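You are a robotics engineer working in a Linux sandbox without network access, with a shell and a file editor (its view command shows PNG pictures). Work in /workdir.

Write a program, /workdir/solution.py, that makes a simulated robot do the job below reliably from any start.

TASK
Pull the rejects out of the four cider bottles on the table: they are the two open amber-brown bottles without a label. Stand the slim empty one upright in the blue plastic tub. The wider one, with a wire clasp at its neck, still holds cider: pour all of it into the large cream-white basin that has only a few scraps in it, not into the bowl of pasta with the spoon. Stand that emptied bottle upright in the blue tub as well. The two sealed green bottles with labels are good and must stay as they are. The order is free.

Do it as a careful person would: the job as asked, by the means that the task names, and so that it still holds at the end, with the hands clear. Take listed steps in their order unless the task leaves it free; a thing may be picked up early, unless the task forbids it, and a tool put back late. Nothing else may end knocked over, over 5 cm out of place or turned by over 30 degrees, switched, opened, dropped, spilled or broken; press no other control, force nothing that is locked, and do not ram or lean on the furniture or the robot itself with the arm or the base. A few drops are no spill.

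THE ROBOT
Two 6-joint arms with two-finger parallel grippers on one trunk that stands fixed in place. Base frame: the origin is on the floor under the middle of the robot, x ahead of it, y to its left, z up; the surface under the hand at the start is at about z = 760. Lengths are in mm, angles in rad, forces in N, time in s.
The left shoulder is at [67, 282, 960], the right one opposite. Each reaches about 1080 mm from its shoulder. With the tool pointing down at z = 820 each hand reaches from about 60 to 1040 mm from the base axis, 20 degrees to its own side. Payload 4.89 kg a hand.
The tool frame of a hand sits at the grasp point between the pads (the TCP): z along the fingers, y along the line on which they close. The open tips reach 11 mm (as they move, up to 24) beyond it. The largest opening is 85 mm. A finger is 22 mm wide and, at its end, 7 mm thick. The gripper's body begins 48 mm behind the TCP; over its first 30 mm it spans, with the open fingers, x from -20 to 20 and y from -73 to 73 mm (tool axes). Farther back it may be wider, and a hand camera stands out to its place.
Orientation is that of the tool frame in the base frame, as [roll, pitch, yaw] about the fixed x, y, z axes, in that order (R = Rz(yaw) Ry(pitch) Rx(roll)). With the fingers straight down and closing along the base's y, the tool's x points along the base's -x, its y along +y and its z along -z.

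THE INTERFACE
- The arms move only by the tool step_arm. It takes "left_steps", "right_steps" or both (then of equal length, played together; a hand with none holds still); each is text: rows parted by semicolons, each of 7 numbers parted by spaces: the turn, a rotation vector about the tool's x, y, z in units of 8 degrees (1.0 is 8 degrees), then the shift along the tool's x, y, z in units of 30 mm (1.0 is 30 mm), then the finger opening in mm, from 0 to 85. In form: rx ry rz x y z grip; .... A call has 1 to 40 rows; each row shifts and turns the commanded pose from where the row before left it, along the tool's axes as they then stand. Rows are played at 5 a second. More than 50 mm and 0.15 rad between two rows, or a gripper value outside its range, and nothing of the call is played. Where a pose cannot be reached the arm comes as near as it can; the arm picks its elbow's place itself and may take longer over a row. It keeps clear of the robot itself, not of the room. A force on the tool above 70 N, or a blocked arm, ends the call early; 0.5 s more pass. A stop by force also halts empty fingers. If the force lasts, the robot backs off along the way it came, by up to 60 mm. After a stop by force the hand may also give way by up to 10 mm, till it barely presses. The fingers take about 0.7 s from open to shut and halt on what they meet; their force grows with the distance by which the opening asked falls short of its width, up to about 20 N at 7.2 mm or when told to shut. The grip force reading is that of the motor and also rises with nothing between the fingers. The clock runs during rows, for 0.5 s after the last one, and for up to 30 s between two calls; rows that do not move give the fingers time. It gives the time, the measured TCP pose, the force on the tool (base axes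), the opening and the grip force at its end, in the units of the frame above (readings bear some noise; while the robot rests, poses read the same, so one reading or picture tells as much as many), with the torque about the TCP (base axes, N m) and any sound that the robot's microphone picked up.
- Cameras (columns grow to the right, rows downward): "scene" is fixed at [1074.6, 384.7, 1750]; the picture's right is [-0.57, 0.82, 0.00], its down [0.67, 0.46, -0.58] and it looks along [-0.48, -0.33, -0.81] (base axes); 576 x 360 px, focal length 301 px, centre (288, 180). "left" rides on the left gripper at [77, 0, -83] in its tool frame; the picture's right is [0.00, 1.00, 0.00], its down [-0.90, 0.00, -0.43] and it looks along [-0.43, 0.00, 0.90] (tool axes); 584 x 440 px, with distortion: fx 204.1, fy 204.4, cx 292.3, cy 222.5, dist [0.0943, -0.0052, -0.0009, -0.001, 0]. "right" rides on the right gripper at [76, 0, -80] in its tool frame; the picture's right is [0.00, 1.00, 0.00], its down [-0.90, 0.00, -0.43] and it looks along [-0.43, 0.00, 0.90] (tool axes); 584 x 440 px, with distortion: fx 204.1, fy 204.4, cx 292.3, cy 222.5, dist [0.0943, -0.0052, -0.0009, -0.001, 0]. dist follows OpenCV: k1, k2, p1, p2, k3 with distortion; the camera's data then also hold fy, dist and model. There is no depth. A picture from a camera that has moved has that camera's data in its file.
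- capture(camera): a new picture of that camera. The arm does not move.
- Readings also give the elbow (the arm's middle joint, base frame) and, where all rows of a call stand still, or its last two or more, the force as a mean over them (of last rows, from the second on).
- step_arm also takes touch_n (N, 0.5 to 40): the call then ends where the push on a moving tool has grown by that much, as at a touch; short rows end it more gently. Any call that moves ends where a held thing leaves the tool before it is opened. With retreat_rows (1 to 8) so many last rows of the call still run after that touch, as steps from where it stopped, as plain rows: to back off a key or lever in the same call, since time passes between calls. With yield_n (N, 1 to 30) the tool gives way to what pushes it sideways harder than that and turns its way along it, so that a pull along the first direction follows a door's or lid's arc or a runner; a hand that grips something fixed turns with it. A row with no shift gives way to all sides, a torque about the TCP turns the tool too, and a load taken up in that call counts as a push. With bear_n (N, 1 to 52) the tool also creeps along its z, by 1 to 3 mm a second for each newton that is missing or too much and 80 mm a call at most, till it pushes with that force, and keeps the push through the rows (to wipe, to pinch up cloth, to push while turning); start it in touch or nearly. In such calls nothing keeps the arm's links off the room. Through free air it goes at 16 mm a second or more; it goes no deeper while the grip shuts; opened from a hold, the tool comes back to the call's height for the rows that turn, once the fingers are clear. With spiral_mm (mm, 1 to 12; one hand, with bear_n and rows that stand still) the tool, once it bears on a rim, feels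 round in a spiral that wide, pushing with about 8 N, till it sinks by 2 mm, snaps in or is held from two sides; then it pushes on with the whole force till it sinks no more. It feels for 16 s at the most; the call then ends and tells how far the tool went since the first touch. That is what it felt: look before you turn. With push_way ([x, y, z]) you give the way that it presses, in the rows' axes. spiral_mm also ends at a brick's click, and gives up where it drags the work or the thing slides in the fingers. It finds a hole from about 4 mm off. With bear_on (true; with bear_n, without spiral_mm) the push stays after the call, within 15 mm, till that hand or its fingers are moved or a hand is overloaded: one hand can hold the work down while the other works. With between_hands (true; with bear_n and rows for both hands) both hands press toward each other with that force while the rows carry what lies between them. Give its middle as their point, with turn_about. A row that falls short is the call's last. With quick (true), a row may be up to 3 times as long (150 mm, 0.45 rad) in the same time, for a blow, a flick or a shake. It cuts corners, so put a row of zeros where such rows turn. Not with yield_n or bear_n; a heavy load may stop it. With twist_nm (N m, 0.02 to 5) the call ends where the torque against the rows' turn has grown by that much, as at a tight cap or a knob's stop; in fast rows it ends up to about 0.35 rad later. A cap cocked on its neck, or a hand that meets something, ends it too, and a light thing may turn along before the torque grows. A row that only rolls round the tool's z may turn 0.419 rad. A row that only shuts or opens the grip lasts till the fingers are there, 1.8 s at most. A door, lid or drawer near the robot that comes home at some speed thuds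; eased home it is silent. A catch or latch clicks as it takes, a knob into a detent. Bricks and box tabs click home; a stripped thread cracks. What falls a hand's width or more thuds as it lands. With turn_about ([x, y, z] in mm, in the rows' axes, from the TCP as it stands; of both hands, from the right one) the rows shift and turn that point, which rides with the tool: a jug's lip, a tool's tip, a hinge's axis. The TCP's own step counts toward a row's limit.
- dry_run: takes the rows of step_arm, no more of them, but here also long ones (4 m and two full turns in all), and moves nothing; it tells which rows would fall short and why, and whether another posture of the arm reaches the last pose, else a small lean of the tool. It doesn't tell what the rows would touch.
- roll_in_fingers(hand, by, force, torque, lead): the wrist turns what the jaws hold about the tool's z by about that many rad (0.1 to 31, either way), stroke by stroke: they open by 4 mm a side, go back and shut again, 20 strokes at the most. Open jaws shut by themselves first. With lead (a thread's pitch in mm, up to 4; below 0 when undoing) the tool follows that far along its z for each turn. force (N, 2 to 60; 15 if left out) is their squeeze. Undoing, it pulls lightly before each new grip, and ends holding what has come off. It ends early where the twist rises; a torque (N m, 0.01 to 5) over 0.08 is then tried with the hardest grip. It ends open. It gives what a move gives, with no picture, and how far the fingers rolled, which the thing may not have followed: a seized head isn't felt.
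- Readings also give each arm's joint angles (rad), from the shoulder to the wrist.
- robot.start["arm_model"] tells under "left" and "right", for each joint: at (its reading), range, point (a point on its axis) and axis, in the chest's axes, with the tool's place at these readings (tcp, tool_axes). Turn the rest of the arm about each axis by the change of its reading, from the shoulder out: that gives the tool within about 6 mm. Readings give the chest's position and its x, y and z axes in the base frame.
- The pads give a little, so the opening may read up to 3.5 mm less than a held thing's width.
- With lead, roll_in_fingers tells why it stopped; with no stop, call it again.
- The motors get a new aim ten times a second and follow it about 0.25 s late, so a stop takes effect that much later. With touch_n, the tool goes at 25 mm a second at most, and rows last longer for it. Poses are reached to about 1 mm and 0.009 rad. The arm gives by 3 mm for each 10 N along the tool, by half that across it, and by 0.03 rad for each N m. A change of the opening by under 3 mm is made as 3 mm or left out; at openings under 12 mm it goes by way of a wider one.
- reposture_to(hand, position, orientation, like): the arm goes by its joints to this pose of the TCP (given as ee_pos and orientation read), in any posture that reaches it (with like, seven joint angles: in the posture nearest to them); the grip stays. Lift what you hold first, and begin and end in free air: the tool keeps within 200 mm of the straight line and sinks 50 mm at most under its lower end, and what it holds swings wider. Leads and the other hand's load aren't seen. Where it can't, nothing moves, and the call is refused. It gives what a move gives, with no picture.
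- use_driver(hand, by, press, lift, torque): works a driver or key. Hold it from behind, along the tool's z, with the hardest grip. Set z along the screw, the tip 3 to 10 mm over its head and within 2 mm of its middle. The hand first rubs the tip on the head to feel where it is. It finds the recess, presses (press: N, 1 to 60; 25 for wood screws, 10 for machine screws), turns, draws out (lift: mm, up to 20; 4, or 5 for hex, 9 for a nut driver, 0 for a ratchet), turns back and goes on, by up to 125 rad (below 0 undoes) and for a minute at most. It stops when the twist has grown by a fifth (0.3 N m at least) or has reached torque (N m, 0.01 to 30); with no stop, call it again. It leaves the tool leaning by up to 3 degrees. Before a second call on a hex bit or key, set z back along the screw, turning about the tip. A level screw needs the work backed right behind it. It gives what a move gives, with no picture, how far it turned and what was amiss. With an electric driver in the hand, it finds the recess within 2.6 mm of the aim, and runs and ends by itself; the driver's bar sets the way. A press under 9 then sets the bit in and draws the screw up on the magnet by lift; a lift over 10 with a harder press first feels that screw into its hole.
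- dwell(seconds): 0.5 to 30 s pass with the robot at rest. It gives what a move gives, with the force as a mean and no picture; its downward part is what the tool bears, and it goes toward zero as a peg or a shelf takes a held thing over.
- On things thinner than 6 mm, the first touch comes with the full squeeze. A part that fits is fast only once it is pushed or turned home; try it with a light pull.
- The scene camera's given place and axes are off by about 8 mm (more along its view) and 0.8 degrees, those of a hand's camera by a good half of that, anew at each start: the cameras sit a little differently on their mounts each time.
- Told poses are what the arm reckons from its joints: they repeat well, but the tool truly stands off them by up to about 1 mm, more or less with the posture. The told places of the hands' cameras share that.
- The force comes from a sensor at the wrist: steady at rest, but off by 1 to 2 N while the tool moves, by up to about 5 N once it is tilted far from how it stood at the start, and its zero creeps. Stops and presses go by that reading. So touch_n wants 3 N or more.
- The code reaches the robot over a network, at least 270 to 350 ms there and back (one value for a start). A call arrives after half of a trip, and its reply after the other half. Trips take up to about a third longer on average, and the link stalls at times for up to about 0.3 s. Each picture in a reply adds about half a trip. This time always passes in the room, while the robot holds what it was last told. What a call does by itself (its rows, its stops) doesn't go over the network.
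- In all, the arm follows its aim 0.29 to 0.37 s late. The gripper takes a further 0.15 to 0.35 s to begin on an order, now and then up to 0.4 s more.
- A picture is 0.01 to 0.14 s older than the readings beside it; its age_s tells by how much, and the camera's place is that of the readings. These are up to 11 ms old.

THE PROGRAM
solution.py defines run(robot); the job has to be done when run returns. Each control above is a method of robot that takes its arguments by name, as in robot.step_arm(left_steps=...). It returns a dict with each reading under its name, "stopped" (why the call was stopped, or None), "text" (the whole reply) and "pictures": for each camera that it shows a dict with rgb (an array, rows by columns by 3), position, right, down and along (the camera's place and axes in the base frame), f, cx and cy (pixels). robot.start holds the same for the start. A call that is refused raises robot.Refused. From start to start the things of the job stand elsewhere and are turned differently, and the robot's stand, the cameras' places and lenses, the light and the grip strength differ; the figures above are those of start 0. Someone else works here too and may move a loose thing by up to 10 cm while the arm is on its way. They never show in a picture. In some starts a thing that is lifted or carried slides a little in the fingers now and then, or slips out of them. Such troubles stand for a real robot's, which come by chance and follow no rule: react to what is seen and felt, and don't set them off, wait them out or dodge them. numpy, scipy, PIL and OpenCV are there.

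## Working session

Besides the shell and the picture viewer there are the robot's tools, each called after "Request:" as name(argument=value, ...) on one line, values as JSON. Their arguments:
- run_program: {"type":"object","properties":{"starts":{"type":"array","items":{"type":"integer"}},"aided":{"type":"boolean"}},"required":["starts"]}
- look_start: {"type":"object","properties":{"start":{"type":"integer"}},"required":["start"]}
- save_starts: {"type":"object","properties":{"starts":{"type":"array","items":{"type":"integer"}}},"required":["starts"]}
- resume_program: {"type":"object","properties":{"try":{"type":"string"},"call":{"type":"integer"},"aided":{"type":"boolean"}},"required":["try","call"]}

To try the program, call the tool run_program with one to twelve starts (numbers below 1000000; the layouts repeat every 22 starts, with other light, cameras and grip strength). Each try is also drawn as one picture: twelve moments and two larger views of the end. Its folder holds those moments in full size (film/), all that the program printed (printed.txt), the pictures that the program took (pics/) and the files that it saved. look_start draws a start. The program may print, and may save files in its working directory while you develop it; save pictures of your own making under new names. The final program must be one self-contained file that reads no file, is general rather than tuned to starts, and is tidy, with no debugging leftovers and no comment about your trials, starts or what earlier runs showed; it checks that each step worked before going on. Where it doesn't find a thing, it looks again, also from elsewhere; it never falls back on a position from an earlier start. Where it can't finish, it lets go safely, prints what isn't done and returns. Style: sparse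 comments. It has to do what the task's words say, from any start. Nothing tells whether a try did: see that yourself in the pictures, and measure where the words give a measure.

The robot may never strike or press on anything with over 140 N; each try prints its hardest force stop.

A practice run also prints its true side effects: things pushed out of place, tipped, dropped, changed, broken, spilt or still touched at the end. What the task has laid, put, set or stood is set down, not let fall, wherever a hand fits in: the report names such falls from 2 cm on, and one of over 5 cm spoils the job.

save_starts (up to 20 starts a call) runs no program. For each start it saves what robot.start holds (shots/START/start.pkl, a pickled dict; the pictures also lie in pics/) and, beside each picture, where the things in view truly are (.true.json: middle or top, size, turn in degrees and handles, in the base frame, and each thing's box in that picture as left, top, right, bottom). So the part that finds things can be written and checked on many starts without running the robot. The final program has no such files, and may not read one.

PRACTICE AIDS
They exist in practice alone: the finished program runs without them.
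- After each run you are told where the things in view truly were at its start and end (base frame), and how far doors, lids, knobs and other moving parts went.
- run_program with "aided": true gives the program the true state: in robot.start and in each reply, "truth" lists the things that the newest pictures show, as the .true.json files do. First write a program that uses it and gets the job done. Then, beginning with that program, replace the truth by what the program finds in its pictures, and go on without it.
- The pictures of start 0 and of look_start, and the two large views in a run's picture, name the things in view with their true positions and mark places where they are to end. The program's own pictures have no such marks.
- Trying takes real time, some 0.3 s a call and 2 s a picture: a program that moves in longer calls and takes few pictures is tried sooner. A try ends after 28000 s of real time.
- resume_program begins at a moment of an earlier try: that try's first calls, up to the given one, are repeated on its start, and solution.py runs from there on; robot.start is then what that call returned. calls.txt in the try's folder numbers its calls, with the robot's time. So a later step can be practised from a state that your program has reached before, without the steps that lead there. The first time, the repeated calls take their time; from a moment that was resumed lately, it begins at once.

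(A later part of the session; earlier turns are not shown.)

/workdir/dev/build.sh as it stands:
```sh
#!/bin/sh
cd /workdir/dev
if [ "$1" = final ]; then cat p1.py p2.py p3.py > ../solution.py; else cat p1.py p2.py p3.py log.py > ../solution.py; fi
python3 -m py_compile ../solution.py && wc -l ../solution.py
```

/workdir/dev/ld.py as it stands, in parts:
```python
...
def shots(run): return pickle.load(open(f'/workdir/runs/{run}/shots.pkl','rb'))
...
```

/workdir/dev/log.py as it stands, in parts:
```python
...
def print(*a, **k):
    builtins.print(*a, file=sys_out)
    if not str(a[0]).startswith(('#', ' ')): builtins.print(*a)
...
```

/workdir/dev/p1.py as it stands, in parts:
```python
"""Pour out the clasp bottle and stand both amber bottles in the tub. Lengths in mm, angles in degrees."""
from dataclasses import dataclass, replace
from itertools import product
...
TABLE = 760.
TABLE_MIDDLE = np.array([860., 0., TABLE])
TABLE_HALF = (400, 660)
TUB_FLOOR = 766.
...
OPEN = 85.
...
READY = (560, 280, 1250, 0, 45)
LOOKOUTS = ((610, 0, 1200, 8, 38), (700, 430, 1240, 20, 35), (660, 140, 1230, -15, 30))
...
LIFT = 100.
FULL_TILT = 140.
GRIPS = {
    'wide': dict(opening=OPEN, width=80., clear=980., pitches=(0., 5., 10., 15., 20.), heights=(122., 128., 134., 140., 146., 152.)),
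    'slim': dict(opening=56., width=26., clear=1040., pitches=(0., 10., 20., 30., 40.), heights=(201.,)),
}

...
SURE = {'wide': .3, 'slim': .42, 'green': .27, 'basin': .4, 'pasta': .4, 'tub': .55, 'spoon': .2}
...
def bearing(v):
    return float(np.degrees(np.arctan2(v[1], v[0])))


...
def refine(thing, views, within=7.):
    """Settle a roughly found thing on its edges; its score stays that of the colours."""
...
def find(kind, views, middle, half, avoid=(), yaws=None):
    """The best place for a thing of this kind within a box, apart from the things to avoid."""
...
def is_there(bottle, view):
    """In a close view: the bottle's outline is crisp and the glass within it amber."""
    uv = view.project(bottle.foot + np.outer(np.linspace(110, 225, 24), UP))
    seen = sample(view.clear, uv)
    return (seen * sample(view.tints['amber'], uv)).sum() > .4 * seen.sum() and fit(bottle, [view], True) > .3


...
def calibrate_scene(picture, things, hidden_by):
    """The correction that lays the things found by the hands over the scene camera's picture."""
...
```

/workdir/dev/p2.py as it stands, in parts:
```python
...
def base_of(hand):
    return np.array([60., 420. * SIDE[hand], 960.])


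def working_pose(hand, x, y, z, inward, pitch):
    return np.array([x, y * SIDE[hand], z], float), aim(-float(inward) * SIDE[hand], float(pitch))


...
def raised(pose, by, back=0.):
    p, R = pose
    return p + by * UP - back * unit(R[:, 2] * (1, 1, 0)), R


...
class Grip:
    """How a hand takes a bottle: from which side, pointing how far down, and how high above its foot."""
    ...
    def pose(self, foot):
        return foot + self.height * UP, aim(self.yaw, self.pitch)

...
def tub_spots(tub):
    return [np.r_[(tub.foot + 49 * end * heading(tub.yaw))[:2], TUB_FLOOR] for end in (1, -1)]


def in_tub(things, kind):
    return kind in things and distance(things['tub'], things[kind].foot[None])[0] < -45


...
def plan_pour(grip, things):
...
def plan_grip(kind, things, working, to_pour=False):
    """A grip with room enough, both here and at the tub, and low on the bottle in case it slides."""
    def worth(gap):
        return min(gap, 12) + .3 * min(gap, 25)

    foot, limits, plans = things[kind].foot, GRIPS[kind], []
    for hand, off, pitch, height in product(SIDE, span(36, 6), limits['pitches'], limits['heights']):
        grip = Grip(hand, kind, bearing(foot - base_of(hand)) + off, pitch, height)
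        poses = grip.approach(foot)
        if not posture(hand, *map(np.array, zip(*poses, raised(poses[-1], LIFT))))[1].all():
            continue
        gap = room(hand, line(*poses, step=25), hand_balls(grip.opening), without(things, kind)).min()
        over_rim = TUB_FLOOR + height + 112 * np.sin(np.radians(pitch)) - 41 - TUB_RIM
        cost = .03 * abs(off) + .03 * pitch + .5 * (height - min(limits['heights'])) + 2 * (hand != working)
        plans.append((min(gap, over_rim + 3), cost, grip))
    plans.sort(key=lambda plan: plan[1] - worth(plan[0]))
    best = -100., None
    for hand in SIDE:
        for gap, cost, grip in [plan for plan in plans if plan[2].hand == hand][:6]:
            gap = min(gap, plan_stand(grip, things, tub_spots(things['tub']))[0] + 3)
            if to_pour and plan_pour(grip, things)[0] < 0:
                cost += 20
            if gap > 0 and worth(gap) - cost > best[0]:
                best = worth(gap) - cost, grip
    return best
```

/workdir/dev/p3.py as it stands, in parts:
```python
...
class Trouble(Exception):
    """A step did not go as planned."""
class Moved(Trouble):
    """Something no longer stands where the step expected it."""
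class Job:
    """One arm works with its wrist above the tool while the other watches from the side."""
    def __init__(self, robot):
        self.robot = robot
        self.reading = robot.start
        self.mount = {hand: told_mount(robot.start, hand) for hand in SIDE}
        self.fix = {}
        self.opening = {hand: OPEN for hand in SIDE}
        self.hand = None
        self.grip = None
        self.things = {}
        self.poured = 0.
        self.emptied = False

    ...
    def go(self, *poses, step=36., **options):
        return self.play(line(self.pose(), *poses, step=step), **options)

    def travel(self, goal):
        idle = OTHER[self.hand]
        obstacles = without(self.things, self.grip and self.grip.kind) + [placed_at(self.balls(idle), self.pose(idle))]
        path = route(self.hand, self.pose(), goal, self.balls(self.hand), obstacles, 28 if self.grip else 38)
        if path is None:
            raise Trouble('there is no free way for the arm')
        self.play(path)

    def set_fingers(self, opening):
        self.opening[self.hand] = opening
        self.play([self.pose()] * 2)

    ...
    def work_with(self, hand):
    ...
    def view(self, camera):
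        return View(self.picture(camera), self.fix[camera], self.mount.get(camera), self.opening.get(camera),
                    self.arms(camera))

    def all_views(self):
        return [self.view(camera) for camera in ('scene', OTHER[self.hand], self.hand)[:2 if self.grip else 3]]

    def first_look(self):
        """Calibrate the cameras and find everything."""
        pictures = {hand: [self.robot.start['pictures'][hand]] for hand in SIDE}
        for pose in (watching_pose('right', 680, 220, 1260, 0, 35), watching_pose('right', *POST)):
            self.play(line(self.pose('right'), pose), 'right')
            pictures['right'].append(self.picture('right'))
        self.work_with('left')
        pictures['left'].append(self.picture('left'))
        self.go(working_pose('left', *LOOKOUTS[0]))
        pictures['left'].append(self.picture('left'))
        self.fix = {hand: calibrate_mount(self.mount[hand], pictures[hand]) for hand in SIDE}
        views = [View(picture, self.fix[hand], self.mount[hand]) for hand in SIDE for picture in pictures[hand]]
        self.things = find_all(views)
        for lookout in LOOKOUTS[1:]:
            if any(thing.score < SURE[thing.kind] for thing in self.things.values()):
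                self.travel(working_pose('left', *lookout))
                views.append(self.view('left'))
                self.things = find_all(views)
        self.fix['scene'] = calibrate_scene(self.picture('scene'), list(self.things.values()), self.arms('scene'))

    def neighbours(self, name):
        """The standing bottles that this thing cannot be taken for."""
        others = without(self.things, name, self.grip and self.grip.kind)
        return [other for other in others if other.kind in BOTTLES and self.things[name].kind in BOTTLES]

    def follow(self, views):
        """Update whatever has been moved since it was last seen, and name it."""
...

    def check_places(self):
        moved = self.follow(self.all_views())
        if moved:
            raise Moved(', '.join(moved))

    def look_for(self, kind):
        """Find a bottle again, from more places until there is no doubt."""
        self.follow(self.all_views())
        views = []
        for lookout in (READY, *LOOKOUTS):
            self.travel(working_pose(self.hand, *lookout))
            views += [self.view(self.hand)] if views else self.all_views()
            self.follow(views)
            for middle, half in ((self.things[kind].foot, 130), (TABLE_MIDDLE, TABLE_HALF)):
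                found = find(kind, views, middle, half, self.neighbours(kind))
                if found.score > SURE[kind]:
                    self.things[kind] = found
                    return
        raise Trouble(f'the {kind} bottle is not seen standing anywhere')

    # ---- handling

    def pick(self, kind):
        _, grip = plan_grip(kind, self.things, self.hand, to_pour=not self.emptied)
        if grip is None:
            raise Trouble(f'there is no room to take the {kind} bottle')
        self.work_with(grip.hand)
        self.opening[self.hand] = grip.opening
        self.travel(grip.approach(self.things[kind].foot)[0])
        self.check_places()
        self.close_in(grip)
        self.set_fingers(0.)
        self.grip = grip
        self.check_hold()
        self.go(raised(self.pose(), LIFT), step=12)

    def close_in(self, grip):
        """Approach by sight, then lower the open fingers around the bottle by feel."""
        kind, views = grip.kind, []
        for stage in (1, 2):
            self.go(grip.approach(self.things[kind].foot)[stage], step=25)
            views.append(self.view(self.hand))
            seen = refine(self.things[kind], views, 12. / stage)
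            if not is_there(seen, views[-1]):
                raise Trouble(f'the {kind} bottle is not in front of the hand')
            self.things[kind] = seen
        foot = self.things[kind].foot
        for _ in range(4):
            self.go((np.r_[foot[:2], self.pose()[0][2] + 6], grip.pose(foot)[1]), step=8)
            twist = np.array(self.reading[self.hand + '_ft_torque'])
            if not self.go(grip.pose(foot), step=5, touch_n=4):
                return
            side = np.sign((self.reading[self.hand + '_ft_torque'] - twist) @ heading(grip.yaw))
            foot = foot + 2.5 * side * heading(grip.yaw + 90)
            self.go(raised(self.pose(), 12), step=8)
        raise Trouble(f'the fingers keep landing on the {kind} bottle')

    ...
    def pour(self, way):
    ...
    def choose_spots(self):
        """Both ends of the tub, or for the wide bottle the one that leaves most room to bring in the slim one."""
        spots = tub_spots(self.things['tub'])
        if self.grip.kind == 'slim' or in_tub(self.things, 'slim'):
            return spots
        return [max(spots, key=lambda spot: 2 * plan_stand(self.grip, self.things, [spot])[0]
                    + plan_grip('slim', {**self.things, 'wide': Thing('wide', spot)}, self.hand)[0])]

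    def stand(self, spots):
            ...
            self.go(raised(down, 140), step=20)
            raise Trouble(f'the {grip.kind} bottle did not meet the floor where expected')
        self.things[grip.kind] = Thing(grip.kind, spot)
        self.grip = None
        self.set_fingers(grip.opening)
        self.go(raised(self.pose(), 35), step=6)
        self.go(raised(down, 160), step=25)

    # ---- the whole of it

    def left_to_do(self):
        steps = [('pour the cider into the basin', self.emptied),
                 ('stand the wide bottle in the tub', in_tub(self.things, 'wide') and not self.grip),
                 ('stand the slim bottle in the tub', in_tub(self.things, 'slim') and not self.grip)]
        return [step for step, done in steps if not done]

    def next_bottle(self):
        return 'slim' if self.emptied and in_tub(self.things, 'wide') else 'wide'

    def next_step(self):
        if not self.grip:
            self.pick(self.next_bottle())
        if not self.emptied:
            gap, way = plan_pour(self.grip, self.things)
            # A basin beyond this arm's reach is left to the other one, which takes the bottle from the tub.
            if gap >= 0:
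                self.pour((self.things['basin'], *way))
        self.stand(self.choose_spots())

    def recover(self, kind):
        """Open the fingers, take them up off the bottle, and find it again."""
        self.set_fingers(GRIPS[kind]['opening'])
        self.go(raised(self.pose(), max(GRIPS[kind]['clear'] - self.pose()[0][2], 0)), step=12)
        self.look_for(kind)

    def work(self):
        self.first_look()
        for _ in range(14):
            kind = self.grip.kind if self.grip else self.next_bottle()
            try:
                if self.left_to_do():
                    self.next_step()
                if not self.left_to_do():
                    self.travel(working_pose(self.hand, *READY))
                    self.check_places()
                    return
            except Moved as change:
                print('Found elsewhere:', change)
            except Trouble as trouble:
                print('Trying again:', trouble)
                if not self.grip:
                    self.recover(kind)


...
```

```bash
cd /workdir/dev; python3 - <<'E'
import pickle
S=pickle.load(open('/workdir/runs/010_start13/shots.pkl','rb'))
for i in (10,14):
    for t in S[i]['truth']:
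        if 'basin' in t['name'] or 'table cider' in t['name']: print({k:v for k,v in t.items() if k not in('box','boxes')})
E
grep -E "slim|pick|stand|poured|weigh" ../runs/010_start13/log.txt | cut -c1-150 | sed -n 3,60p
```

```text
{'name': 'table cider bottle', 'centre': [542.0, -249.0, 1030.0], 'size': [80.0, 80.0, 250.0], 'yaw': 148.0, 'tilt': 0, 'foot_top_z': [904.0, 1155.0]}
{'name': 'pomace basin', 'centre': [659.0, -246.0, 811.0], 'size': [260.0, 260.0, 101.0], 'yaw': 5.0, 'tilt': 0, 'foot_top_z': [760.0, 861.0]}
{'name': 'table cider bottle wire bail', 'centre': [542.0, -248.0, 1158.0], 'handles': [[542.0, -248.0, 1180.0]], 'moves': 'turns', 'axis': [-0.85, 0.53, 0.0], 'pivot': [542.0, -248.0, 1125.0], 'now': 0.0, 'shut_open': [0.0, 105.0]}
{'name': 'table cider bottle', 'centre': [656.0, 33.0, 1033.0], 'size': [80.0, 80.0, 250.0], 'yaw': 163.0, 'tilt': 0, 'foot_top_z': [907.0, 1158.0]}
{'name': 'pomace basin', 'centre': [659.0, -246.0, 811.0], 'size': [260.0, 260.0, 101.0], 'yaw': 5.0, 'tilt': 0, 'foot_top_z': [760.0, 861.0]}
{'name': 'table cider bottle wire bail', 'centre': [657.0, 33.0, 1161.0], 'handles': [[657.0, 33.0, 1183.0]], 'moves': 'turns', 'axis': [-0.96, 0.3, 0.01], 'pivot': [657.0, 33.0, 1128.0], 'now': 0.0, 'shut_open': [0.0, 105.0]}
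{'name': 'table cider bottle stopper', 'centre': [880.0, 280.0, 771.0], 'size': [30.0, 30.0, 22.0], 'yaw': -90.0, 'tilt': 0, 'foot_top_z': [760.0, 782.0]}
#10 t=38.4 step_ travel<pick l p=[974.3, 458.6, 1112.3] F=[-1.7, 6.5, 0.4] T=[0.09, 0.14, -0.94] w=85.2 0.0  
#20 t=55.2 step_ set_fingers<pick l p=[1108.3, 463.5, 900.2] F=[-1.2, 4.5, 0.7] T=[0.05, 0.19, -0.92] w=79.6 33.4  
#21 t=58.4 step_ pick l p=[1108.5, 464.2, 1000.0] F=[-1.4, 6.4, -6.6] T=[0.08, 0.09, -0.95] w=79.6 34.0  
#26 t=74.0 dwell weigh<pour l p=[543.4, -250.2, 1045.0] F=[-1.3, 4.3, -4.0] T=[0.36, 0.36, -0.31] w=79.6 33.3  
#32 t=100.5 dwell weigh<pour l p=[563.6, -326.8, 1003.6] F=[-1.8, 3.9, -2.6] T=[0.41, 0.21, -0.23] w=79.6 33.2  
#33 t=102.8 dwell weigh<pour l p=[563.6, -326.9, 1003.6] F=[-1.9, 4.0, -2.5] T=[0.41, 0.23, -0.22] w=79.6 34.1  
#34 t=105.2 dwell weigh<pour l p=[563.6, -326.9, 1003.6] F=[-1.7, 3.9, -2.4] T=[0.43, 0.22, -0.23] w=79.6 33.0  
#36 t=114.7 dwell weigh<pour l p=[543.7, -251.1, 1043.9] F=[-1.5, 3.7, -2.2] T=[0.36, 0.36, -0.23] w=79.6 34.0  
   poured 1.8 (np.float64(-47.95925296285188), 1, 0)
#37 t=122.5 step_ travel<stand l p=[657.6, 32.7, 1048.1] F=[-1.9, 4.5, -2.9] T=[0.24, 0.34, -0.41] w=79.6 33.4  
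#40 t=133.0 step_ stand l p=[658.1, 30.9, 906.7] F=[-1.4, 4.5, -2.4] T=[0.24, 0.4, -0.46] w=79.6 33.7 stopped in row 28 (left hand): the force on the 
#41 t=134.8 step_ set_fingers<stand l p=[658.1, 30.9, 906.7] F=[-1.4, 5.0, 2.2] T=[0.23, 0.37, -0.51] w=85.2 0.0  
#42 t=137.2 step_ stand l p=[658.0, 31.0, 941.3] F=[-1.7, 4.8, 2.1] T=[0.22, 0.34, -0.48] w=85.2 0.1  
#43 t=139.4 step_ stand l p=[657.0, 30.9, 1066.8] F=[-1.5, 4.8, 2.0] T=[0.23, 0.35, -0.5] w=85.2 0.1  
#44 t=143.3 step_ travel<pick l p=[767.9, 89.4, 1171.2] F=[-2.2, 4.2, 2.3] T=[0.26, 0.36, -0.29] w=56.4 0.0  
   grip Grip(hand='left', kind='slim', yaw=np.float64(-39.15354768066931), pitch=0.0, height=201.0) [879.3  -2.  760. ]
#54 t=160.3 step_ set_fingers<pick l p=[879.3, -1.7, 961.1] F=[-1.5, 4.8, 2.9] T=[0.33, 0.42, -0.38] w=29.1 33.6  
#55 t=163.3 step_ pick l p=[879.7, -1.8, 1060.9] F=[-1.4, 4.1, -0.4] T=[0.24, 0.34, -0.37] w=29.1 33.4  
      TRUE slim held off [0. 0. 0.] tilt off 0
#56 t=172.0 step_ travel<stand l p=[637.1, 127.9, 1106.7] F=[-1.9, 5.1, -0.1] T=[0.22, 0.43, -0.55] w=29.1 33.7  
#59 t=182.3 step_ stand l p=[638.1, 127.2, 967.7] F=[-1.0, 4.4, 2.1] T=[0.08, 0.35, -0.57] w=29.1 33.3 stopped in row 29 (left hand): the force on the
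#60 t=184.2 step_ set_fingers<stand l p=[638.0, 127.3, 967.7] F=[-1.5, 4.9, 2.2] T=[0.22, 0.37, -0.56] w=56.4 0.0  
      TRUE slim [639.0, 127.0, 885.0] yaw -162.0 tilt 0
#61 t=186.6 step_ stand l p=[637.9, 127.5, 1002.4] F=[-1.3, 5.2, 1.2] T=[0.15, 0.26, -0.62] w=56.4 0.0  
#62 t=188.8 step_ stand l p=[636.8, 127.2, 1127.1] F=[-1.4, 4.5, 1.9] T=[0.19, 0.34, -0.51] w=56.4 0.0  
```

View /workdir/runs/010_start13/film.png

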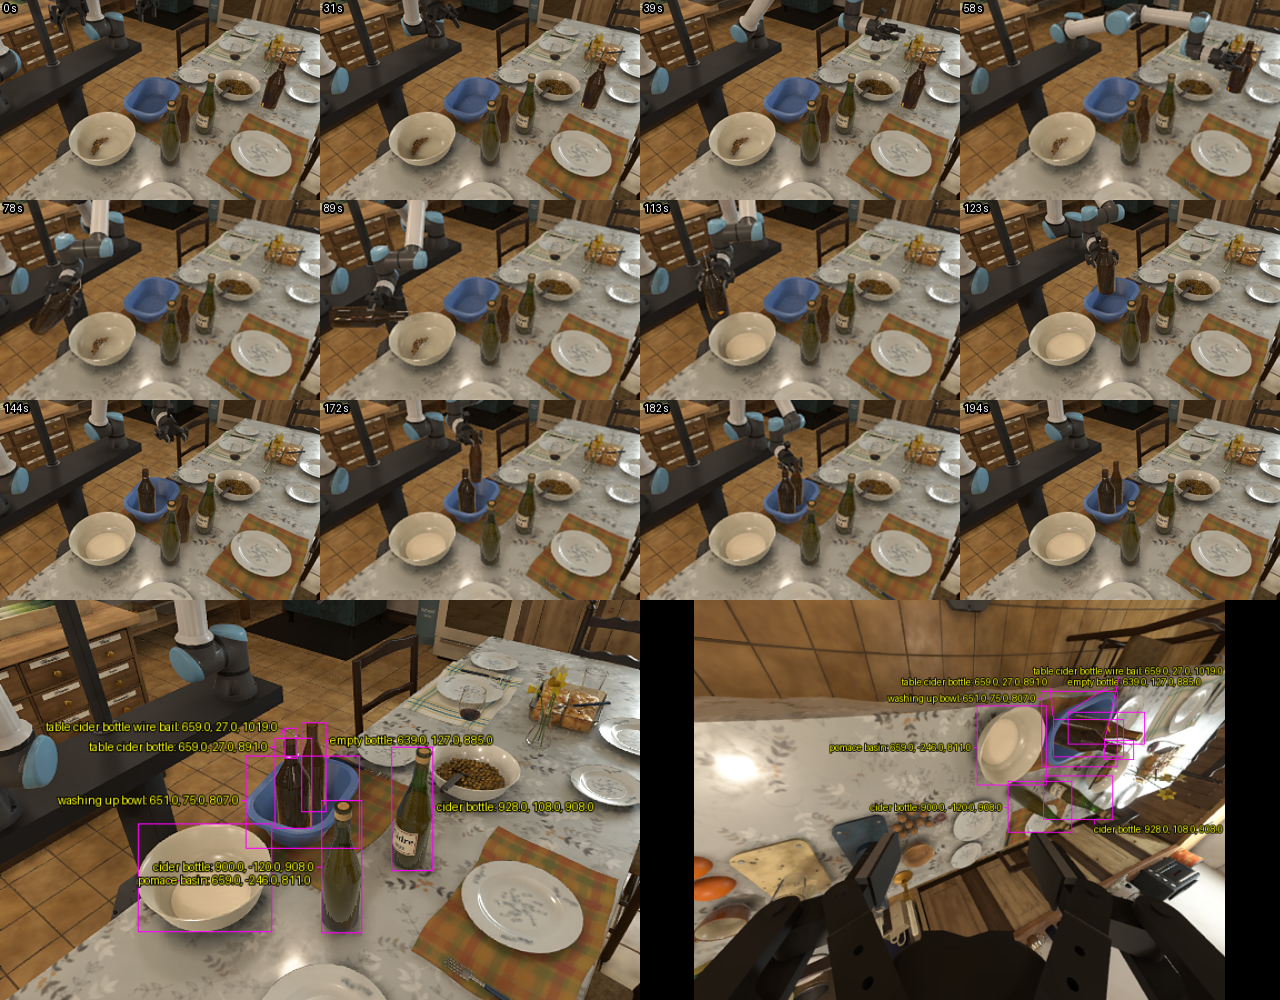

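```bash
cd /workdir; grep -E "grip Grip|set_fingers|held off" runs/009_start1/log.txt runs/009_start1/printed.txt 2>/dev/null| cut -c1-190 | tail -12; grep -E "left the|grip Grip|set_fing|TRUE wide| pick " runs/009_start12/*.txt | cut -c1-330 | head -12
```

```text
runs/009_start1/printed.txt:      TRUE wide held off [-2.  0. -1.] along -1 tilt 140 vs 140
runs/009_start1/printed.txt:      TRUE wide held off [-2.  1. -1.] along -2 tilt 140 vs 140
runs/009_start1/printed.txt:      TRUE wide held off [-1. -1. -2.] along -1 tilt 0 vs 0
runs/009_start1/printed.txt:      TRUE wide held off [-1.  0. -1.] along -1 tilt 0 vs 0
runs/009_start1/printed.txt:      TRUE wide held off [-1. -1. -2.] along -1 tilt 0 vs 0
runs/009_start1/printed.txt:      TRUE wide held off [-1. -0. -1.] along -0 tilt 0 vs 0
runs/009_start1/printed.txt:#41 t=131.8 step_ set_fingers<stand l p=[658.2, 34.0, 913.7] F=[2.1, -2.3, -0.9] T=[0.06, -0.05, 0.14] w=85.0 0.1  
runs/009_start1/printed.txt:   grip Grip(hand='left', kind='slim', yaw=np.float64(-33.03827427176175), pitch=0.0, height=205.0) [898.6 -10.9 760. ]
runs/009_start1/printed.txt:      TRUE slim held off [-0. -0. -4.] along -0 tilt 0 vs 0
runs/009_start1/printed.txt:      TRUE slim held off [ 0. -0. -5.] along 0 tilt 0 vs 0
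runs/009_start1/printed.txt:      TRUE slim held off [ 0. -0. -4.] along 0 tilt 0 vs 0
runs/009_start1/printed.txt:#60 t=182.0 step_ set_fingers<stand l p=[562.9, 63.3, 971.9] F=[2.4, -3.0, -0.4] T=[-0.01, -0.11, 0.21] w=56.6 0.0  
runs/009_start12/printed.txt:      TRUE wide [994.0, 238.0, 885.0] yaw -90.0 tilt 0
runs/009_start12/printed.txt:   grip Grip(hand='left', kind='wide', yaw=np.float64(0.7716579010772033), pitch=20.0, height=146.0) [995.4 236.4 760. ]
runs/009_start12/printed.txt:#20 t=56.4 step_ pick l p=[995.5, 236.5, 906.3] F=[-3.8, 3.8, 2.5] T=[-0.01, -0.06, -0.21] w=79.6 37.8  
runs/009_start12/printed.txt:      TRUE wide [994.0, 237.0, 885.0] yaw -90.0 tilt 0
runs/009_start12/printed.txt:#21 t=59.6 step_ pick l p=[996.1, 235.8, 963.0] F=[-1.7, 0.5, 3.2] T=[-0.07, -0.13, -0.16] w=40.8 36.4 stopped in row 6 (left hand): the held thing left the tool; the commanded pose is now the measured one 
runs/009_start12/printed.txt:      TRUE wide held off [-55.  -0.  16.] along -57 tilt 0 vs 0
runs/009_start12/printed.txt:Trying again: stopped in row 6 (left hand): the held thing left the tool; the commanded pose is now the measured one
```

```bash
cd /workdir/dev; python3 - <<'E'
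s=open('p1.py').read()
s=s.replace("from dataclasses import","from contextlib import suppress\nfrom dataclasses import")
s=s.replace("""    'wide': dict(opening=OPEN, width=80., clear=980., pitches=(0., 5., 10., 15., 20.), heights=(122., 128., 134., 140., 146., 152.)),
    'slim': dict(opening=56., width=26., clear=1040., pitches=(0., 10., 20., 30., 40.), heights=(201.,)),
""","""    'wide': dict(opening=OPEN, width=80., clear=980., pitches=range(0, 21, 5), heights=range(122, 153, 6)),
    'slim': dict(opening=56., width=26., clear=1040., pitches=range(0, 41, 10), heights=[206]),
""")
s=s.replace("FULL_TILT = 140.\n","FULL_TILT = 140.\nATTEMPTS = 16\n")
open('p1.py','w').write(s)
s=open('p2.py').read()
s=s.replace("grip = Grip(hand, kind, bearing(foot - base_of(hand)) + off, pitch, height)","grip = Grip(hand, kind, bearing(foot - base_of(hand)) + off, float(pitch), float(height))")
open('p2.py','w').write(s)
s=open('p3.py').read()
a=s.index("    def check_places(self):"); b=s.index("    # ---- handling")
s=s[:a]+'''    def check_places(self):
        views = self.all_views()
        moved = self.follow(views)
        if moved:
            raise Moved(', '.join(moved))
        return views

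    def spot(self, kind, views):
        """Whether this bottle is seen standing, near its last place or anywhere on the table."""
        for middle, half in ((self.things[kind].foot, 130), (TABLE_MIDDLE, TABLE_HALF)):
            found = find(kind, views, middle, half, self.neighbours(kind))
            if found.score > SURE[kind]:
                self.things[kind] = found
                found.foot[2] = TUB_FLOOR if in_tub(self.things, kind) else TABLE
                return True
        return False

    def look_for(self, *kinds):
        """Find bottles again, from more places until there is no doubt; forget those that stand nowhere."""
        views, missing = [], [kind for kind in kinds if kind in self.things]
        for lookout in (READY, *LOOKOUTS):
            self.travel(working_pose(self.hand, *lookout))
            views += [self.view(self.hand)] if views else self.all_views()
            self.follow(views)
            missing = [kind for kind in missing if not self.spot(kind, views)]
            if not missing:
                return
        for kind in missing:
            print(f'The {kind} bottle is not seen standing anywhere.')
            del self.things[kind]

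'''+s[b:]
s=s.replace('''            views.append(self.view(self.hand))
            seen = refine(self.things[kind], views, 12. / stage)
            if not is_there(seen, views[-1]):
                raise Trouble(f'the {kind} bottle is not in front of the hand')
            self.things[kind] = seen
''','''            views.append(self.check_places()[-1])
            seen = refine(self.things[kind], views, 12. / stage)
            if not is_there(seen, views[0]):
                raise Trouble(f'the {kind} bottle is not in front of the hand')
            self.things[kind] = seen
''')
s=s.replace('''        if self.grip.kind == 'slim' or in_tub(self.things, 'slim'):
''','''        if self.grip.kind == 'slim' or 'slim' not in self.things or in_tub(self.things, 'slim'):
''')
s=s.replace('''        self.fix['scene'] = calibrate_scene(''','''        for thing in self.things.values():
            if thing.kind in ('wide', 'slim', 'tub', 'basin') and thing.score < .6 * SURE[thing.kind]:
                raise Trouble(f'nothing that fits "{thing.kind}" is in sight')
        self.fix['scene'] = calibrate_scene(''')
s=s.replace("        self.things = {}\n","        self.things = {}\n        self.unsure = None\n")
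a=s.index("    # ---- the whole of it")
s=s[:a]+'''    # ---- the whole of it

    def stands_in_tub(self, kind):
        return in_tub(self.things, kind) and kind not in (self.unsure, self.grip and self.grip.kind)

    def left_to_do(self):
        steps = [('pour the cider into the basin', self.emptied),
                 ('stand the wide bottle in the tub', self.stands_in_tub('wide')),
                 ('stand the slim bottle in the tub', self.stands_in_tub('slim'))]
        return [step for step, done in steps if not done]

    def next_bottle(self):
        if 'wide' in self.things and not (self.emptied and self.stands_in_tub('wide')):
            return 'wide'
        return 'slim' if 'slim' in self.things and not self.stands_in_tub('slim') else None

    def handle(self, kind):
        self.unsure = kind
        if not self.grip:
            self.pick(kind)
        if kind == 'wide' and not self.emptied:
            gap, way = plan_pour(self.grip, self.things)
            # A basin beyond this arm's reach is left to the other one, which takes the bottle from the tub.
            if gap >= 0:
                self.pour((self.things['basin'], *way))
        self.stand(self.choose_spots())
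        self.unsure = None

    def recover(self):
        """Open the fingers, take them up off the bottle, and find it again."""
        limits = GRIPS[self.unsure]
        self.set_fingers(limits['opening'])
        self.go(raised(self.pose(), max(limits['clear'] - self.pose()[0][2], 0)), step=12)
        self.follow(self.all_views())
        self.look_for(self.unsure)
        self.unsure = None

    def work(self):
        self.first_look()
        for _ in range(ATTEMPTS):
            try:
                if self.unsure and not self.grip:
                    self.recover()
                if not self.next_bottle():
                    self.look_for('wide', 'slim')
                if not self.next_bottle():
                    return
                self.handle(self.grip.kind if self.grip else self.next_bottle())
            except Moved as change:
                print('Found elsewhere:', change)
            except (Trouble, self.robot.Refused) as trouble:
                print('Trying again:', trouble)

    def leave(self):
        """Set down whatever is still held, where it came from or in the tub, and draw the hand back."""
        if self.grip:
            for spots in ([self.things[self.grip.kind].foot], tub_spots(self.things['tub'])):
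                with suppress(Trouble, self.robot.Refused):
                    if self.grip:
                        self.stand(spots)
        if self.unsure and not self.grip:
            with suppress(Trouble, self.robot.Refused):
                self.recover()


def run(robot):
    job = Job(robot)
    try:
        job.work()
    except (Trouble, robot.Refused) as trouble:
        print('Giving up:', trouble)
    job.leave()
    left = job.left_to_do()
    print('Not done: ' + '; '.join(left) if left else 'Done.')
'''
s=s.replace("to_pour=not self.emptied)","to_pour=kind == 'wide' and not self.emptied)")
open('p3.py','w').write(s)
E
grep -n "def pick" -A14 p3.py
```

```text
196:    def pick(self, kind):
197-        _, grip = plan_grip(kind, self.things, self.hand, to_pour=kind == 'wide' and not self.emptied)
198-        if grip is None:
199-            raise Trouble(f'there is no room to take the {kind} bottle')
200-        self.work_with(grip.hand)
201-        self.opening[self.hand] = grip.opening
202-        self.travel(grip.approach(self.things[kind].foot)[0])
203-        self.check_places()
204-        self.close_in(grip)
205-        self.set_fingers(0.)
206-        self.grip = grip
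207-        self.check_hold()
208-        self.go(raised(self.pose(), LIFT), step=12)
209-
210-    def close_in(self, grip):
```

```bash
cd /workdir/dev; python3 - <<'E'
s=open('p3.py').read()
s=s.replace('''        if 'wide' in self.things and not (self.emptied and self.stands_in_tub('wide')):
            return 'wide'
        return 'slim' if 'slim' in self.things and not self.stands_in_tub('slim') else None
''','''        """The wide one first, unless it keeps giving trouble."""
        if self.grip:
            return self.grip.kind
        done = {'wide': self.emptied and self.stands_in_tub('wide'), 'slim': self.stands_in_tub('slim')}
        waiting = [kind for kind in done if kind in self.things and not done[kind]]
        return min(waiting, key=lambda kind: self.troubles.count(kind) // 3, default=None)
''')
s=s.replace("self.handle(self.grip.kind if self.grip else self.next_bottle())","self.handle(self.next_bottle())")
s=s.replace('''                print('Found elsewhere:', change)
''','''                print('Found elsewhere:', change)
                self.unsure = None
''')
s=s.replace('''                print('Trying again:', trouble)
''','''                print('Trying again:', trouble)
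                self.troubles.append(self.unsure)
''')
s=s.replace("        self.unsure = None\n        self.poured","        self.unsure = None\n        self.troubles = []\n        self.poured")
s=s.replace('''        limits = GRIPS[self.unsure]
''','''        limits = GRIPS[self.unsure]
        self.work_with(self.hand or 'left')
''')
open('p3.py','w').write(s)
E
grep -n "self.troubles" p3.py; ./build.sh
cat > lg.sh <<'E'
#!/bin/sh
# brief log
grep -vE "shot|fits|there|dwell" /workdir/runs/$1/log.txt | sed -E 's/np.float64\(([-0-9]+)[.0-9]*\)/\1/g; s/ T=\[[^]]*\]//; s/step_ //' | cut -c1-${2:-170}
E
chmod +x lg.sh
```

```text
26:        self.troubles = []
300:        return min(waiting, key=lambda kind: self.troubles.count(kind) // 3, default=None)
340:                self.troubles.append(self.unsure)
1060 ../solution.py
```

Request:
run_program(starts=[12,10,16,9,19,14], aided=true)

```text
start 12: the program ran to its end; ended at 246 s after 99 calls; force stops 0; side effects: none; picture: runs/011_start12/film.png
truly, at the start (base frame, mm): empty bottle middle [912.0, -38.0, 879.0], turned 175.0 degrees; washing up bowl middle [676.0, -15.0, 807.0], turned -4.0 degrees; table cider bottle middle [994.0, 238.0, 885.0], turned -90.0 degrees; pomace basin middle [678.0, -411.0, 811.0], turned 11.0 degrees; cider bottle middle [936.0, 77.0, 908.0], turned -28.0 degrees; cider bottle middle [932.0, -163.0, 908.0], turned -179.0 degrees; table fork middle [641.0, 287.0, 768.0], turned -85.0 degrees; check place mat middle [686.0, 83.0, 762.0], its own corners [[539.0, 312.0, 762.0], [543.0, -130.0, 762.0], [829.0, -135.0, 763.0], [826.0, 301.0, 762.0]], 100% lying open
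truly, at the end (base frame, mm): empty bottle middle [626.0, -6.0, 885.0], turned 165.0 degrees; washing up bowl middle [687.0, -14.0, 807.0], turned -5.0 degrees; table cider bottle middle [738.0, -21.0, 892.0], turned -138.0 degrees; pomace basin middle [678.0, -411.0, 811.0], turned 11.0 degrees; cider bottle middle [936.0, 77.0, 908.0], turned -28.0 degrees; cider bottle middle [932.0, -163.0, 908.0], turned -179.0 degrees; table cider bottle wire bail middle [737.0, -23.0, 1020.0], turned to 0.0 degrees (shut 0.0, open 105.0)
truly, parts that move: table cider bottle wire bail turns from 0 (shut) to 105 (open) degrees: 0 at the start, 0 to 0.1 on the way, 0 at the end
Trying again: the wide bottle is not in the fingers
Done.
real 795

start 10: the program ran to its end; ended at 200 s after 74 calls; force stops 0; side effects: none; picture: runs/011_start10/film.png
truly, at the start (base frame, mm): empty bottle middle [833.0, 33.0, 879.0], turned -11.0 degrees; washing up bowl middle [613.0, 136.0, 808.0], turned -5.0 degrees; table cider bottle middle [1072.0, 450.0, 885.0], turned -92.0 degrees; pomace basin middle [639.0, -323.0, 811.0], turned -14.0 degrees; cider bottle middle [910.0, 120.0, 908.0], turned -90.0 degrees; cider bottle middle [859.0, -109.0, 908.0], turned -174.0 degrees; side plate middle [614.0, 458.0, 770.0], turned 123.0 degrees; table fork middle [591.0, 338.0, 768.0], turned -85.0 degrees; serving spoon middle [860.0, 376.0, 825.0], turned 6.0 degrees; red wine glass middle [766.0, 666.0, 846.0], turned 144.0 degrees
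truly, at the end (base frame, mm): empty bottle middle [565.0, 138.0, 885.0], turned -47.0 degrees; washing up bowl middle [617.0, 135.0, 807.0], turned -5.0 degrees; table cider bottle middle [663.0, 132.0, 891.0], turned -133.0 degrees; pomace basin middle [639.0, -323.0, 811.0], turned -14.0 degrees; cider bottle middle [910.0, 120.0, 908.0], turned -90.0 degrees; cider bottle middle [859.0, -109.0, 908.0], turned -174.0 degrees; table cider bottle wire bail middle [663.0, 132.0, 1019.0], turned to 0.0 degrees (shut 0.0, open 105.0)
truly, parts that move: table cider bottle wire bail turns from 0 (shut) to 105 (open) degrees: 0 at the start, 0 to 0.1 on the way, 0 at the end
Done.
real 660

start 16: the program ran to its end; ended at 261 s after 111 calls; force stops 0; side effects: none; picture: runs/011_start16/film.png
truly, at the start (base frame, mm): empty bottle middle [915.0, -51.0, 879.0], turned 164.0 degrees; washing up bowl middle [620.0, 10.0, 807.0], turned 168.0 degrees; table cider bottle middle [1077.0, 398.0, 885.0], turned -152.0 degrees; pomace basin middle [637.0, -447.0, 811.0], turned -176.0 degrees; cider bottle middle [867.0, 132.0, 908.0], turned 91.0 degrees; cider bottle middle [920.0, -200.0, 908.0], turned -90.0 degrees; table fork middle [591.0, 288.0, 768.0], turned -85.0 degrees; check place mat middle [636.0, 84.0, 762.0], its own corners [[489.0, 312.0, 762.0], [493.0, -130.0, 762.0], [778.0, -135.0, 763.0], [775.0, 301.0, 762.0]], 100% lying open
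truly, at the end (base frame, mm): empty bottle middle [572.0, 22.0, 885.0], turned 165.0 degrees; washing up bowl middle [630.0, 9.0, 807.0], turned 167.0 degrees; table cider bottle middle [686.0, -6.0, 892.0], turned -177.0 degrees; pomace basin middle [637.0, -447.0, 811.0], turned -176.0 degrees; cider bottle middle [867.0, 132.0, 908.0], turned 91.0 degrees; cider bottle middle [920.0, -200.0, 908.0], turned -90.0 degrees; table cider bottle wire bail middle [684.0, -7.0, 1020.0], turned to 0.0 degrees (shut 0.0, open 105.0)
truly, parts that move: table cider bottle wire bail turns from 0 (shut) to 105 (open) degrees: 0 at the start, 0 to 0 on the way, 0 at the end
Found elsewhere: wide
Found elsewhere: green 1
Trying again: the slim bottle is not in the fingers
Done.
real 900

start 9: the program ran to its end; ended at 220 s after 84 calls; force stops 0; side effects: none; picture: runs/011_start9/film.png
truly, at the start (base frame, mm): empty bottle middle [860.0, -20.0, 879.0], turned -90.0 degrees; washing up bowl middle [631.0, 79.0, 807.0], turned 83.0 degrees; table cider bottle middle [944.0, 288.0, 885.0], turned -90.0 degrees; pomace basin middle [590.0, -259.0, 811.0], turned -98.0 degrees; cider bottle middle [845.0, 76.0, 908.0], turned -160.0 degrees; cider bottle middle [873.0, -103.0, 908.0], turned -87.0 degrees
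truly, at the end (base frame, mm): empty bottle middle [622.0, 31.0, 885.0], turned -61.0 degrees; washing up bowl middle [632.0, 84.0, 807.0], turned 82.0 degrees; table cider bottle middle [637.0, 134.0, 891.0], turned -115.0 degrees; pomace basin middle [590.0, -259.0, 811.0], turned -98.0 degrees; cider bottle middle [845.0, 76.0, 908.0], turned -160.0 degrees; cider bottle middle [873.0, -103.0, 908.0], turned -87.0 degrees; table cider bottle wire bail middle [637.0, 134.0, 1019.0], turned to 0.0 degrees (shut 0.0, open 105.0)
truly, parts that move: table cider bottle wire bail turns from 0 (shut) to 105 (open) degrees: 0 at the start, 0 to 0 on the way, 0 at the end
Found elsewhere: green 2
Done.
real 763

start 19: the program ran to its end; ended at 199 s after 74 calls; force stops 0; side effects: none; picture: runs/011_start19/film.png
truly, at the start (base frame, mm): empty bottle middle [929.0, -47.0, 879.0], turned 140.0 degrees; washing up bowl middle [746.0, 43.0, 808.0], turned 91.0 degrees; table cider bottle middle [994.0, 288.0, 885.0], turned -90.0 degrees; pomace basin middle [647.0, -413.0, 811.0], turned 150.0 degrees; cider bottle middle [952.0, 147.0, 908.0], turned -165.0 degrees; cider bottle middle [970.0, -150.0, 908.0], turned -90.0 degrees; check place mat middle [691.0, 132.0, 762.0], its own corners [[543.0, 359.0, 762.0], [550.0, -83.0, 762.0], [836.0, -83.0, 763.0], [829.0, 349.0, 762.0]], 100% lying open; table fork middle [643.0, 337.0, 768.0], turned -85.0 degrees
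truly, at the end (base frame, mm): empty bottle middle [742.0, 90.0, 885.0], turned 164.0 degrees; washing up bowl middle [746.0, 39.0, 807.0], turned 91.0 degrees; table cider bottle middle [750.0, -11.0, 891.0], turned -104.0 degrees; pomace basin middle [647.0, -413.0, 811.0], turned 150.0 degrees; cider bottle middle [952.0, 147.0, 908.0], turned -165.0 degrees; cider bottle middle [970.0, -150.0, 908.0], turned -90.0 degrees; table cider bottle wire bail middle [749.0, -11.0, 1019.0], turned to 0.0 degrees (shut 0.0, open 105.0)
truly, parts that move: table cider bottle wire bail turns from 0 (shut) to 105 (open) degrees: 0 at the start, 0 to 0 on the way, 0 at the end
Done.
real 708

start 14: the program ran to its end; ended at 198 s after 75 calls; force stops 0; side effects: none; picture: runs/011_start14/film.png
truly, at the start (base frame, mm): empty bottle middle [890.0, -59.0, 879.0], turned 142.0 degrees; washing up bowl middle [590.0, 9.0, 807.0], turned 95.0 degrees; table cider bottle middle [1055.0, 408.0, 885.0], turned 74.0 degrees; pomace basin middle [599.0, -398.0, 811.0], turned -31.0 degrees; cider bottle middle [880.0, 119.0, 908.0], turned 11.0 degrees; cider bottle middle [920.0, -200.0, 908.0], turned -90.0 degrees
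truly, at the end (base frame, mm): empty bottle middle [586.0, 58.0, 885.0], turned 137.0 degrees; washing up bowl middle [591.0, 3.0, 807.0], turned 95.0 degrees; table cider bottle middle [594.0, -46.0, 891.0], turned 34.0 degrees; pomace basin middle [599.0, -398.0, 811.0], turned -31.0 degrees; cider bottle middle [880.0, 119.0, 908.0], turned 11.0 degrees; cider bottle middle [920.0, -200.0, 908.0], turned -90.0 degrees; table cider bottle wire bail middle [593.0, -46.0, 1019.0], turned to 0.0 degrees (shut 0.0, open 105.0)
truly, parts that move: table cider bottle wire bail turns from 0 (shut) to 105 (open) degrees: 0 at the start, 0 to 0 on the way, 0 at the end
Done.
real 682
```

```bash
cd /workdir/dev; ./lg.sh 011_start12 150 | sed -n 9,200p
```

```text
   things basin(675,-408 0.76) pasta(922,405 0.56) tub(674,-13,-5d 0.87) spoon(895,400,282d 0.59) green 1(936,77 0.46) green 2(930,-161 0.40) slim(912
#10 t=39.0 travel<pick l p=[852.2, 232.6, 1104.5] F=[-3.4, 1.1, -0.3] w=85.2 0.1  
#14 t=43.6 close_in<g l p=[906.7, 233.3, 994.6] F=[-4.0, 1.1, 0.1] w=85.2 0.0  
#18 t=48.2 close_in<g l p=[997.6, 236.7, 973.6] F=[-4.2, 1.3, -0.4] w=85.2 0.0  
#22 t=51.9 close_in<g l p=[997.3, 236.7, 979.4] F=[-3.5, 0.8, -0.5] w=85.2 0.1  
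#23 t=57.1 close_in<g l p=[997.0, 236.6, 893.7] F=[-3.4, 1.4, 0.2] w=85.2 0.1  
   grip Grip(hand='left', kind='wide', yaw=0, pitch=20.0, height=134.0) [997.2 236.4 760. ]
#24 t=59.8 set_fingers<pick l p=[996.7, 236.8, 893.8] F=[-3.4, 3.5, 0.5] w=79.6 37.6  
      TRUE wide [994.0, 237.0, 885.0] yaw -90.0 tilt 0
#25 t=64.0 pick<handle l p=[996.5, 237.9, 994.5] F=[-3.5, 3.3, 0.3] w=45.2 36.8 stopped in row 11 (left hand): the held thing left the tool; the comma
      TRUE wide held off [-93.  -6.  36.] tilt off 4
Trying again: the wide bottle is not in the fingers
#26 t=66.0 set_fingers<recover l p=[996.6, 237.8, 994.6] F=[-3.6, 1.2, 0.4] w=85.2 0.1  
      TRUE wide [997.0, 254.0, 885.0] yaw -91.0 tilt 0
#27 t=67.2 recover l p=[996.6, 237.8, 994.6] F=[-3.6, 1.2, 0.2] w=85.2 0.0  
   things basin(675,-408 0.76) pasta(922,405 0.56) tub(674,-13,-5d 0.87) spoon(895,400,282d 0.59) green 1(936,77 0.46) green 2(930,-161 0.40) slim(912
#31 t=74.8 travel<look_for l p=[559.3, 280.2, 1249.2] F=[-2.2, 1.1, 0.1] w=85.2 0.0  
   things basin(675,-408 0.76) pasta(922,405 0.56) tub(674,-13,-5d 0.87) spoon(895,400,282d 0.59) green 1(936,77 0.46) green 2(930,-161 0.40) slim(912
#35 t=83.5 travel<pick l p=[862.1, 219.1, 1104.6] F=[-3.7, 1.0, 0.0] w=85.2 0.1  
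#39 t=88.8 close_in<g l p=[914.6, 234.0, 994.0] F=[-3.9, 1.3, 0.3] w=85.2 0.1  
#43 t=93.5 close_in<g l p=[1003.6, 255.2, 973.8] F=[-3.9, 1.2, 0.0] w=85.2 0.0  
#47 t=97.6 close_in<g l p=[998.3, 252.4, 980.2] F=[-3.8, 1.3, -0.3] w=85.2 0.0  
#48 t=102.8 close_in<g l p=[999.6, 253.2, 893.9] F=[-3.9, 1.3, 0.3] w=85.2 0.0  
   grip Grip(hand='left', kind='wide', yaw=14, pitch=20.0, height=134.0) [998.5 253.1 760. ]
#49 t=105.5 set_fingers<pick l p=[999.5, 253.7, 894.3] F=[-3.9, 3.9, 0.5] w=76.4 37.9  
      TRUE wide [998.0, 253.0, 885.0] yaw -92.0 tilt 0
#50 t=108.7 pick<handle l p=[1000.0, 252.9, 993.1] F=[-3.6, 0.9, -7.4] w=76.4 37.6  
      TRUE wide held off [ 0.  0. -3.] tilt off 0
#51 t=118.7 travel<pour l p=[588.7, -288.6, 1065.7] F=[-0.7, 0.7, -5.8] w=76.0 36.2  
      TRUE wide held off [-9.  0.  3.] tilt off 2
#52 t=120.7 travel<pour l p=[551.7, -365.3, 1039.0] F=[0.1, 0.7, -5.1] w=76.0 35.9  
      TRUE wide held off [-9.  0.  0.] tilt off 2
      TRUE wide held off [-9.  0.  3.] tilt off 2
      TRUE wide held off [-9.  0.  0.] tilt off 2
#56 t=128.0 tilt<pour l p=[541.4, -449.2, 1005.4] F=[1.0, 0.3, -4.9] w=76.0 36.4  
      TRUE wide held off [-9.  0.  0.] tilt off 0
#59 t=138.5 tilt<pour l p=[512.8, -464.9, 960.1] F=[1.3, 0.4, -5.4] w=76.0 36.1  
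#60 t=147.5 tilt<pour l p=[548.6, -445.2, 1007.0] F=[0.4, 0.3, -3.8] w=76.0 36.1  
#64 t=163.2 tilt<pour l p=[552.5, -365.4, 1039.2] F=[-0.1, 0.3, -3.9] w=76.0 36.1  
      TRUE wide held off [-9.  0.  3.] tilt off 2
   poured 0.9 (-62, 1, 25)
#66 t=173.5 travel<stand l p=[722.7, -17.4, 1039.2] F=[-2.2, 0.8, -4.7] w=76.0 36.3  
      TRUE wide held off [-12.   0.   3.] tilt off 4
#69 t=182.2 stand<handle l p=[723.3, -18.4, 916.1] F=[-2.0, 0.3, -2.2] w=76.0 36.5 stopped in row 22 (left hand): the force on the tool changed by as 
#70 t=183.8 set_fingers<stand l p=[723.4, -18.4, 916.2] F=[-2.0, 1.0, 0.6] w=85.2 0.1  
      TRUE tub [678.0, -14.0, 807.0] yaw -4.0 tilt 0
      TRUE wide [732.0, -21.0, 892.0] yaw -142.0 tilt 1
#71 t=186.2 stand<handle l p=[722.6, -18.2, 951.1] F=[-2.1, 0.9, -0.1] w=85.2 0.1  
#72 t=188.4 stand<handle l p=[722.8, -18.1, 1059.9] F=[-2.4, 1.1, 0.3] w=85.2 0.0  
#73 t=191.8 travel<pick l p=[796.9, 41.8, 1175.6] F=[-2.5, 0.8, -0.1] w=56.4 0.1  
#77 t=197.0 close_in<g l p=[842.5, 9.7, 1066.0] F=[-2.2, 1.0, 0.4] w=56.4 0.2  
#81 t=201.6 close_in<g l p=[913.0, -37.8, 1046.7] F=[-2.4, 1.1, 0.6] w=56.4 0.1  
#85 t=205.3 close_in<g l p=[911.7, -38.6, 1052.1] F=[-2.0, 1.2, 0.2] w=56.4 0.1  
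#86 t=210.5 close_in<g l p=[912.6, -39.1, 966.5] F=[-2.2, 0.9, 0.9] w=56.4 0.0  
   grip Grip(hand='left', kind='slim', yaw=-34, pitch=10.0, height=206.0) [912.3 -38.9 760. ]
#87 t=212.5 set_fingers<pick l p=[912.6, -39.0, 966.5] F=[-2.1, 1.2, 0.8] w=25.6 37.5  
#88 t=215.7 pick<handle l p=[912.5, -39.8, 1065.7] F=[-1.7, 1.1, -2.1] w=24.8 37.6  
      TRUE slim held off [ 0.  0. -3.] tilt off 0
#89 t=225.7 travel<stand l p=[625.3, -9.3, 1112.4] F=[-2.3, 1.1, -1.7] w=24.4 37.5  
      TRUE slim held off [-18.   0.   0.] tilt off 2
#92 t=234.6 stand<handle l p=[625.4, -8.0, 989.5] F=[-1.0, 0.6, 1.1] w=24.4 37.7 stopped in row 22 (left hand): the force on the tool changed by as mu
      TRUE tub [683.0, -14.0, 807.0] yaw -4.0 tilt 0
      TRUE wide [736.0, -22.0, 892.0] yaw -139.0 tilt 1
#93 t=236.6 set_fingers<stand l p=[625.3, -8.1, 989.7] F=[-2.1, 0.7, 1.0] w=56.0 0.1  
      TRUE slim [626.0, -6.0, 885.0] yaw 165.0 tilt 0
      TRUE tub [687.0, -14.0, 807.0] yaw -5.0 tilt 0
      TRUE wide [738.0, -21.0, 892.0] yaw -138.0 tilt 1
#94 t=239.0 stand<handle l p=[624.9, -7.7, 1024.1] F=[-1.9, 1.4, 0.5] w=56.0 0.1  
#95 t=241.2 stand<handle l p=[624.2, -8.5, 1132.1] F=[-1.6, 0.9, 0.6] w=56.0 0.1  
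#96 t=244.8 travel<look_for l p=[559.3, 278.8, 1250.4] F=[-2.8, 0.8, 0.3] w=56.0 0.0  
   things basin(675,-408 0.76) pasta(922,405 0.56) tub(674,-13,-5d 0.87) spoon(895,400,282d 0.59) green 1(936,77 0.46) green 2(930,-161 0.40) slim(625
   things basin(675,-408 0.76) pasta(922,405 0.56) tub(674,-13,-5d 0.87) spoon(895,400,282d 0.59) green 1(936,77 0.46) green 2(930,-161 0.40) slim(626
Done.
real 795
```

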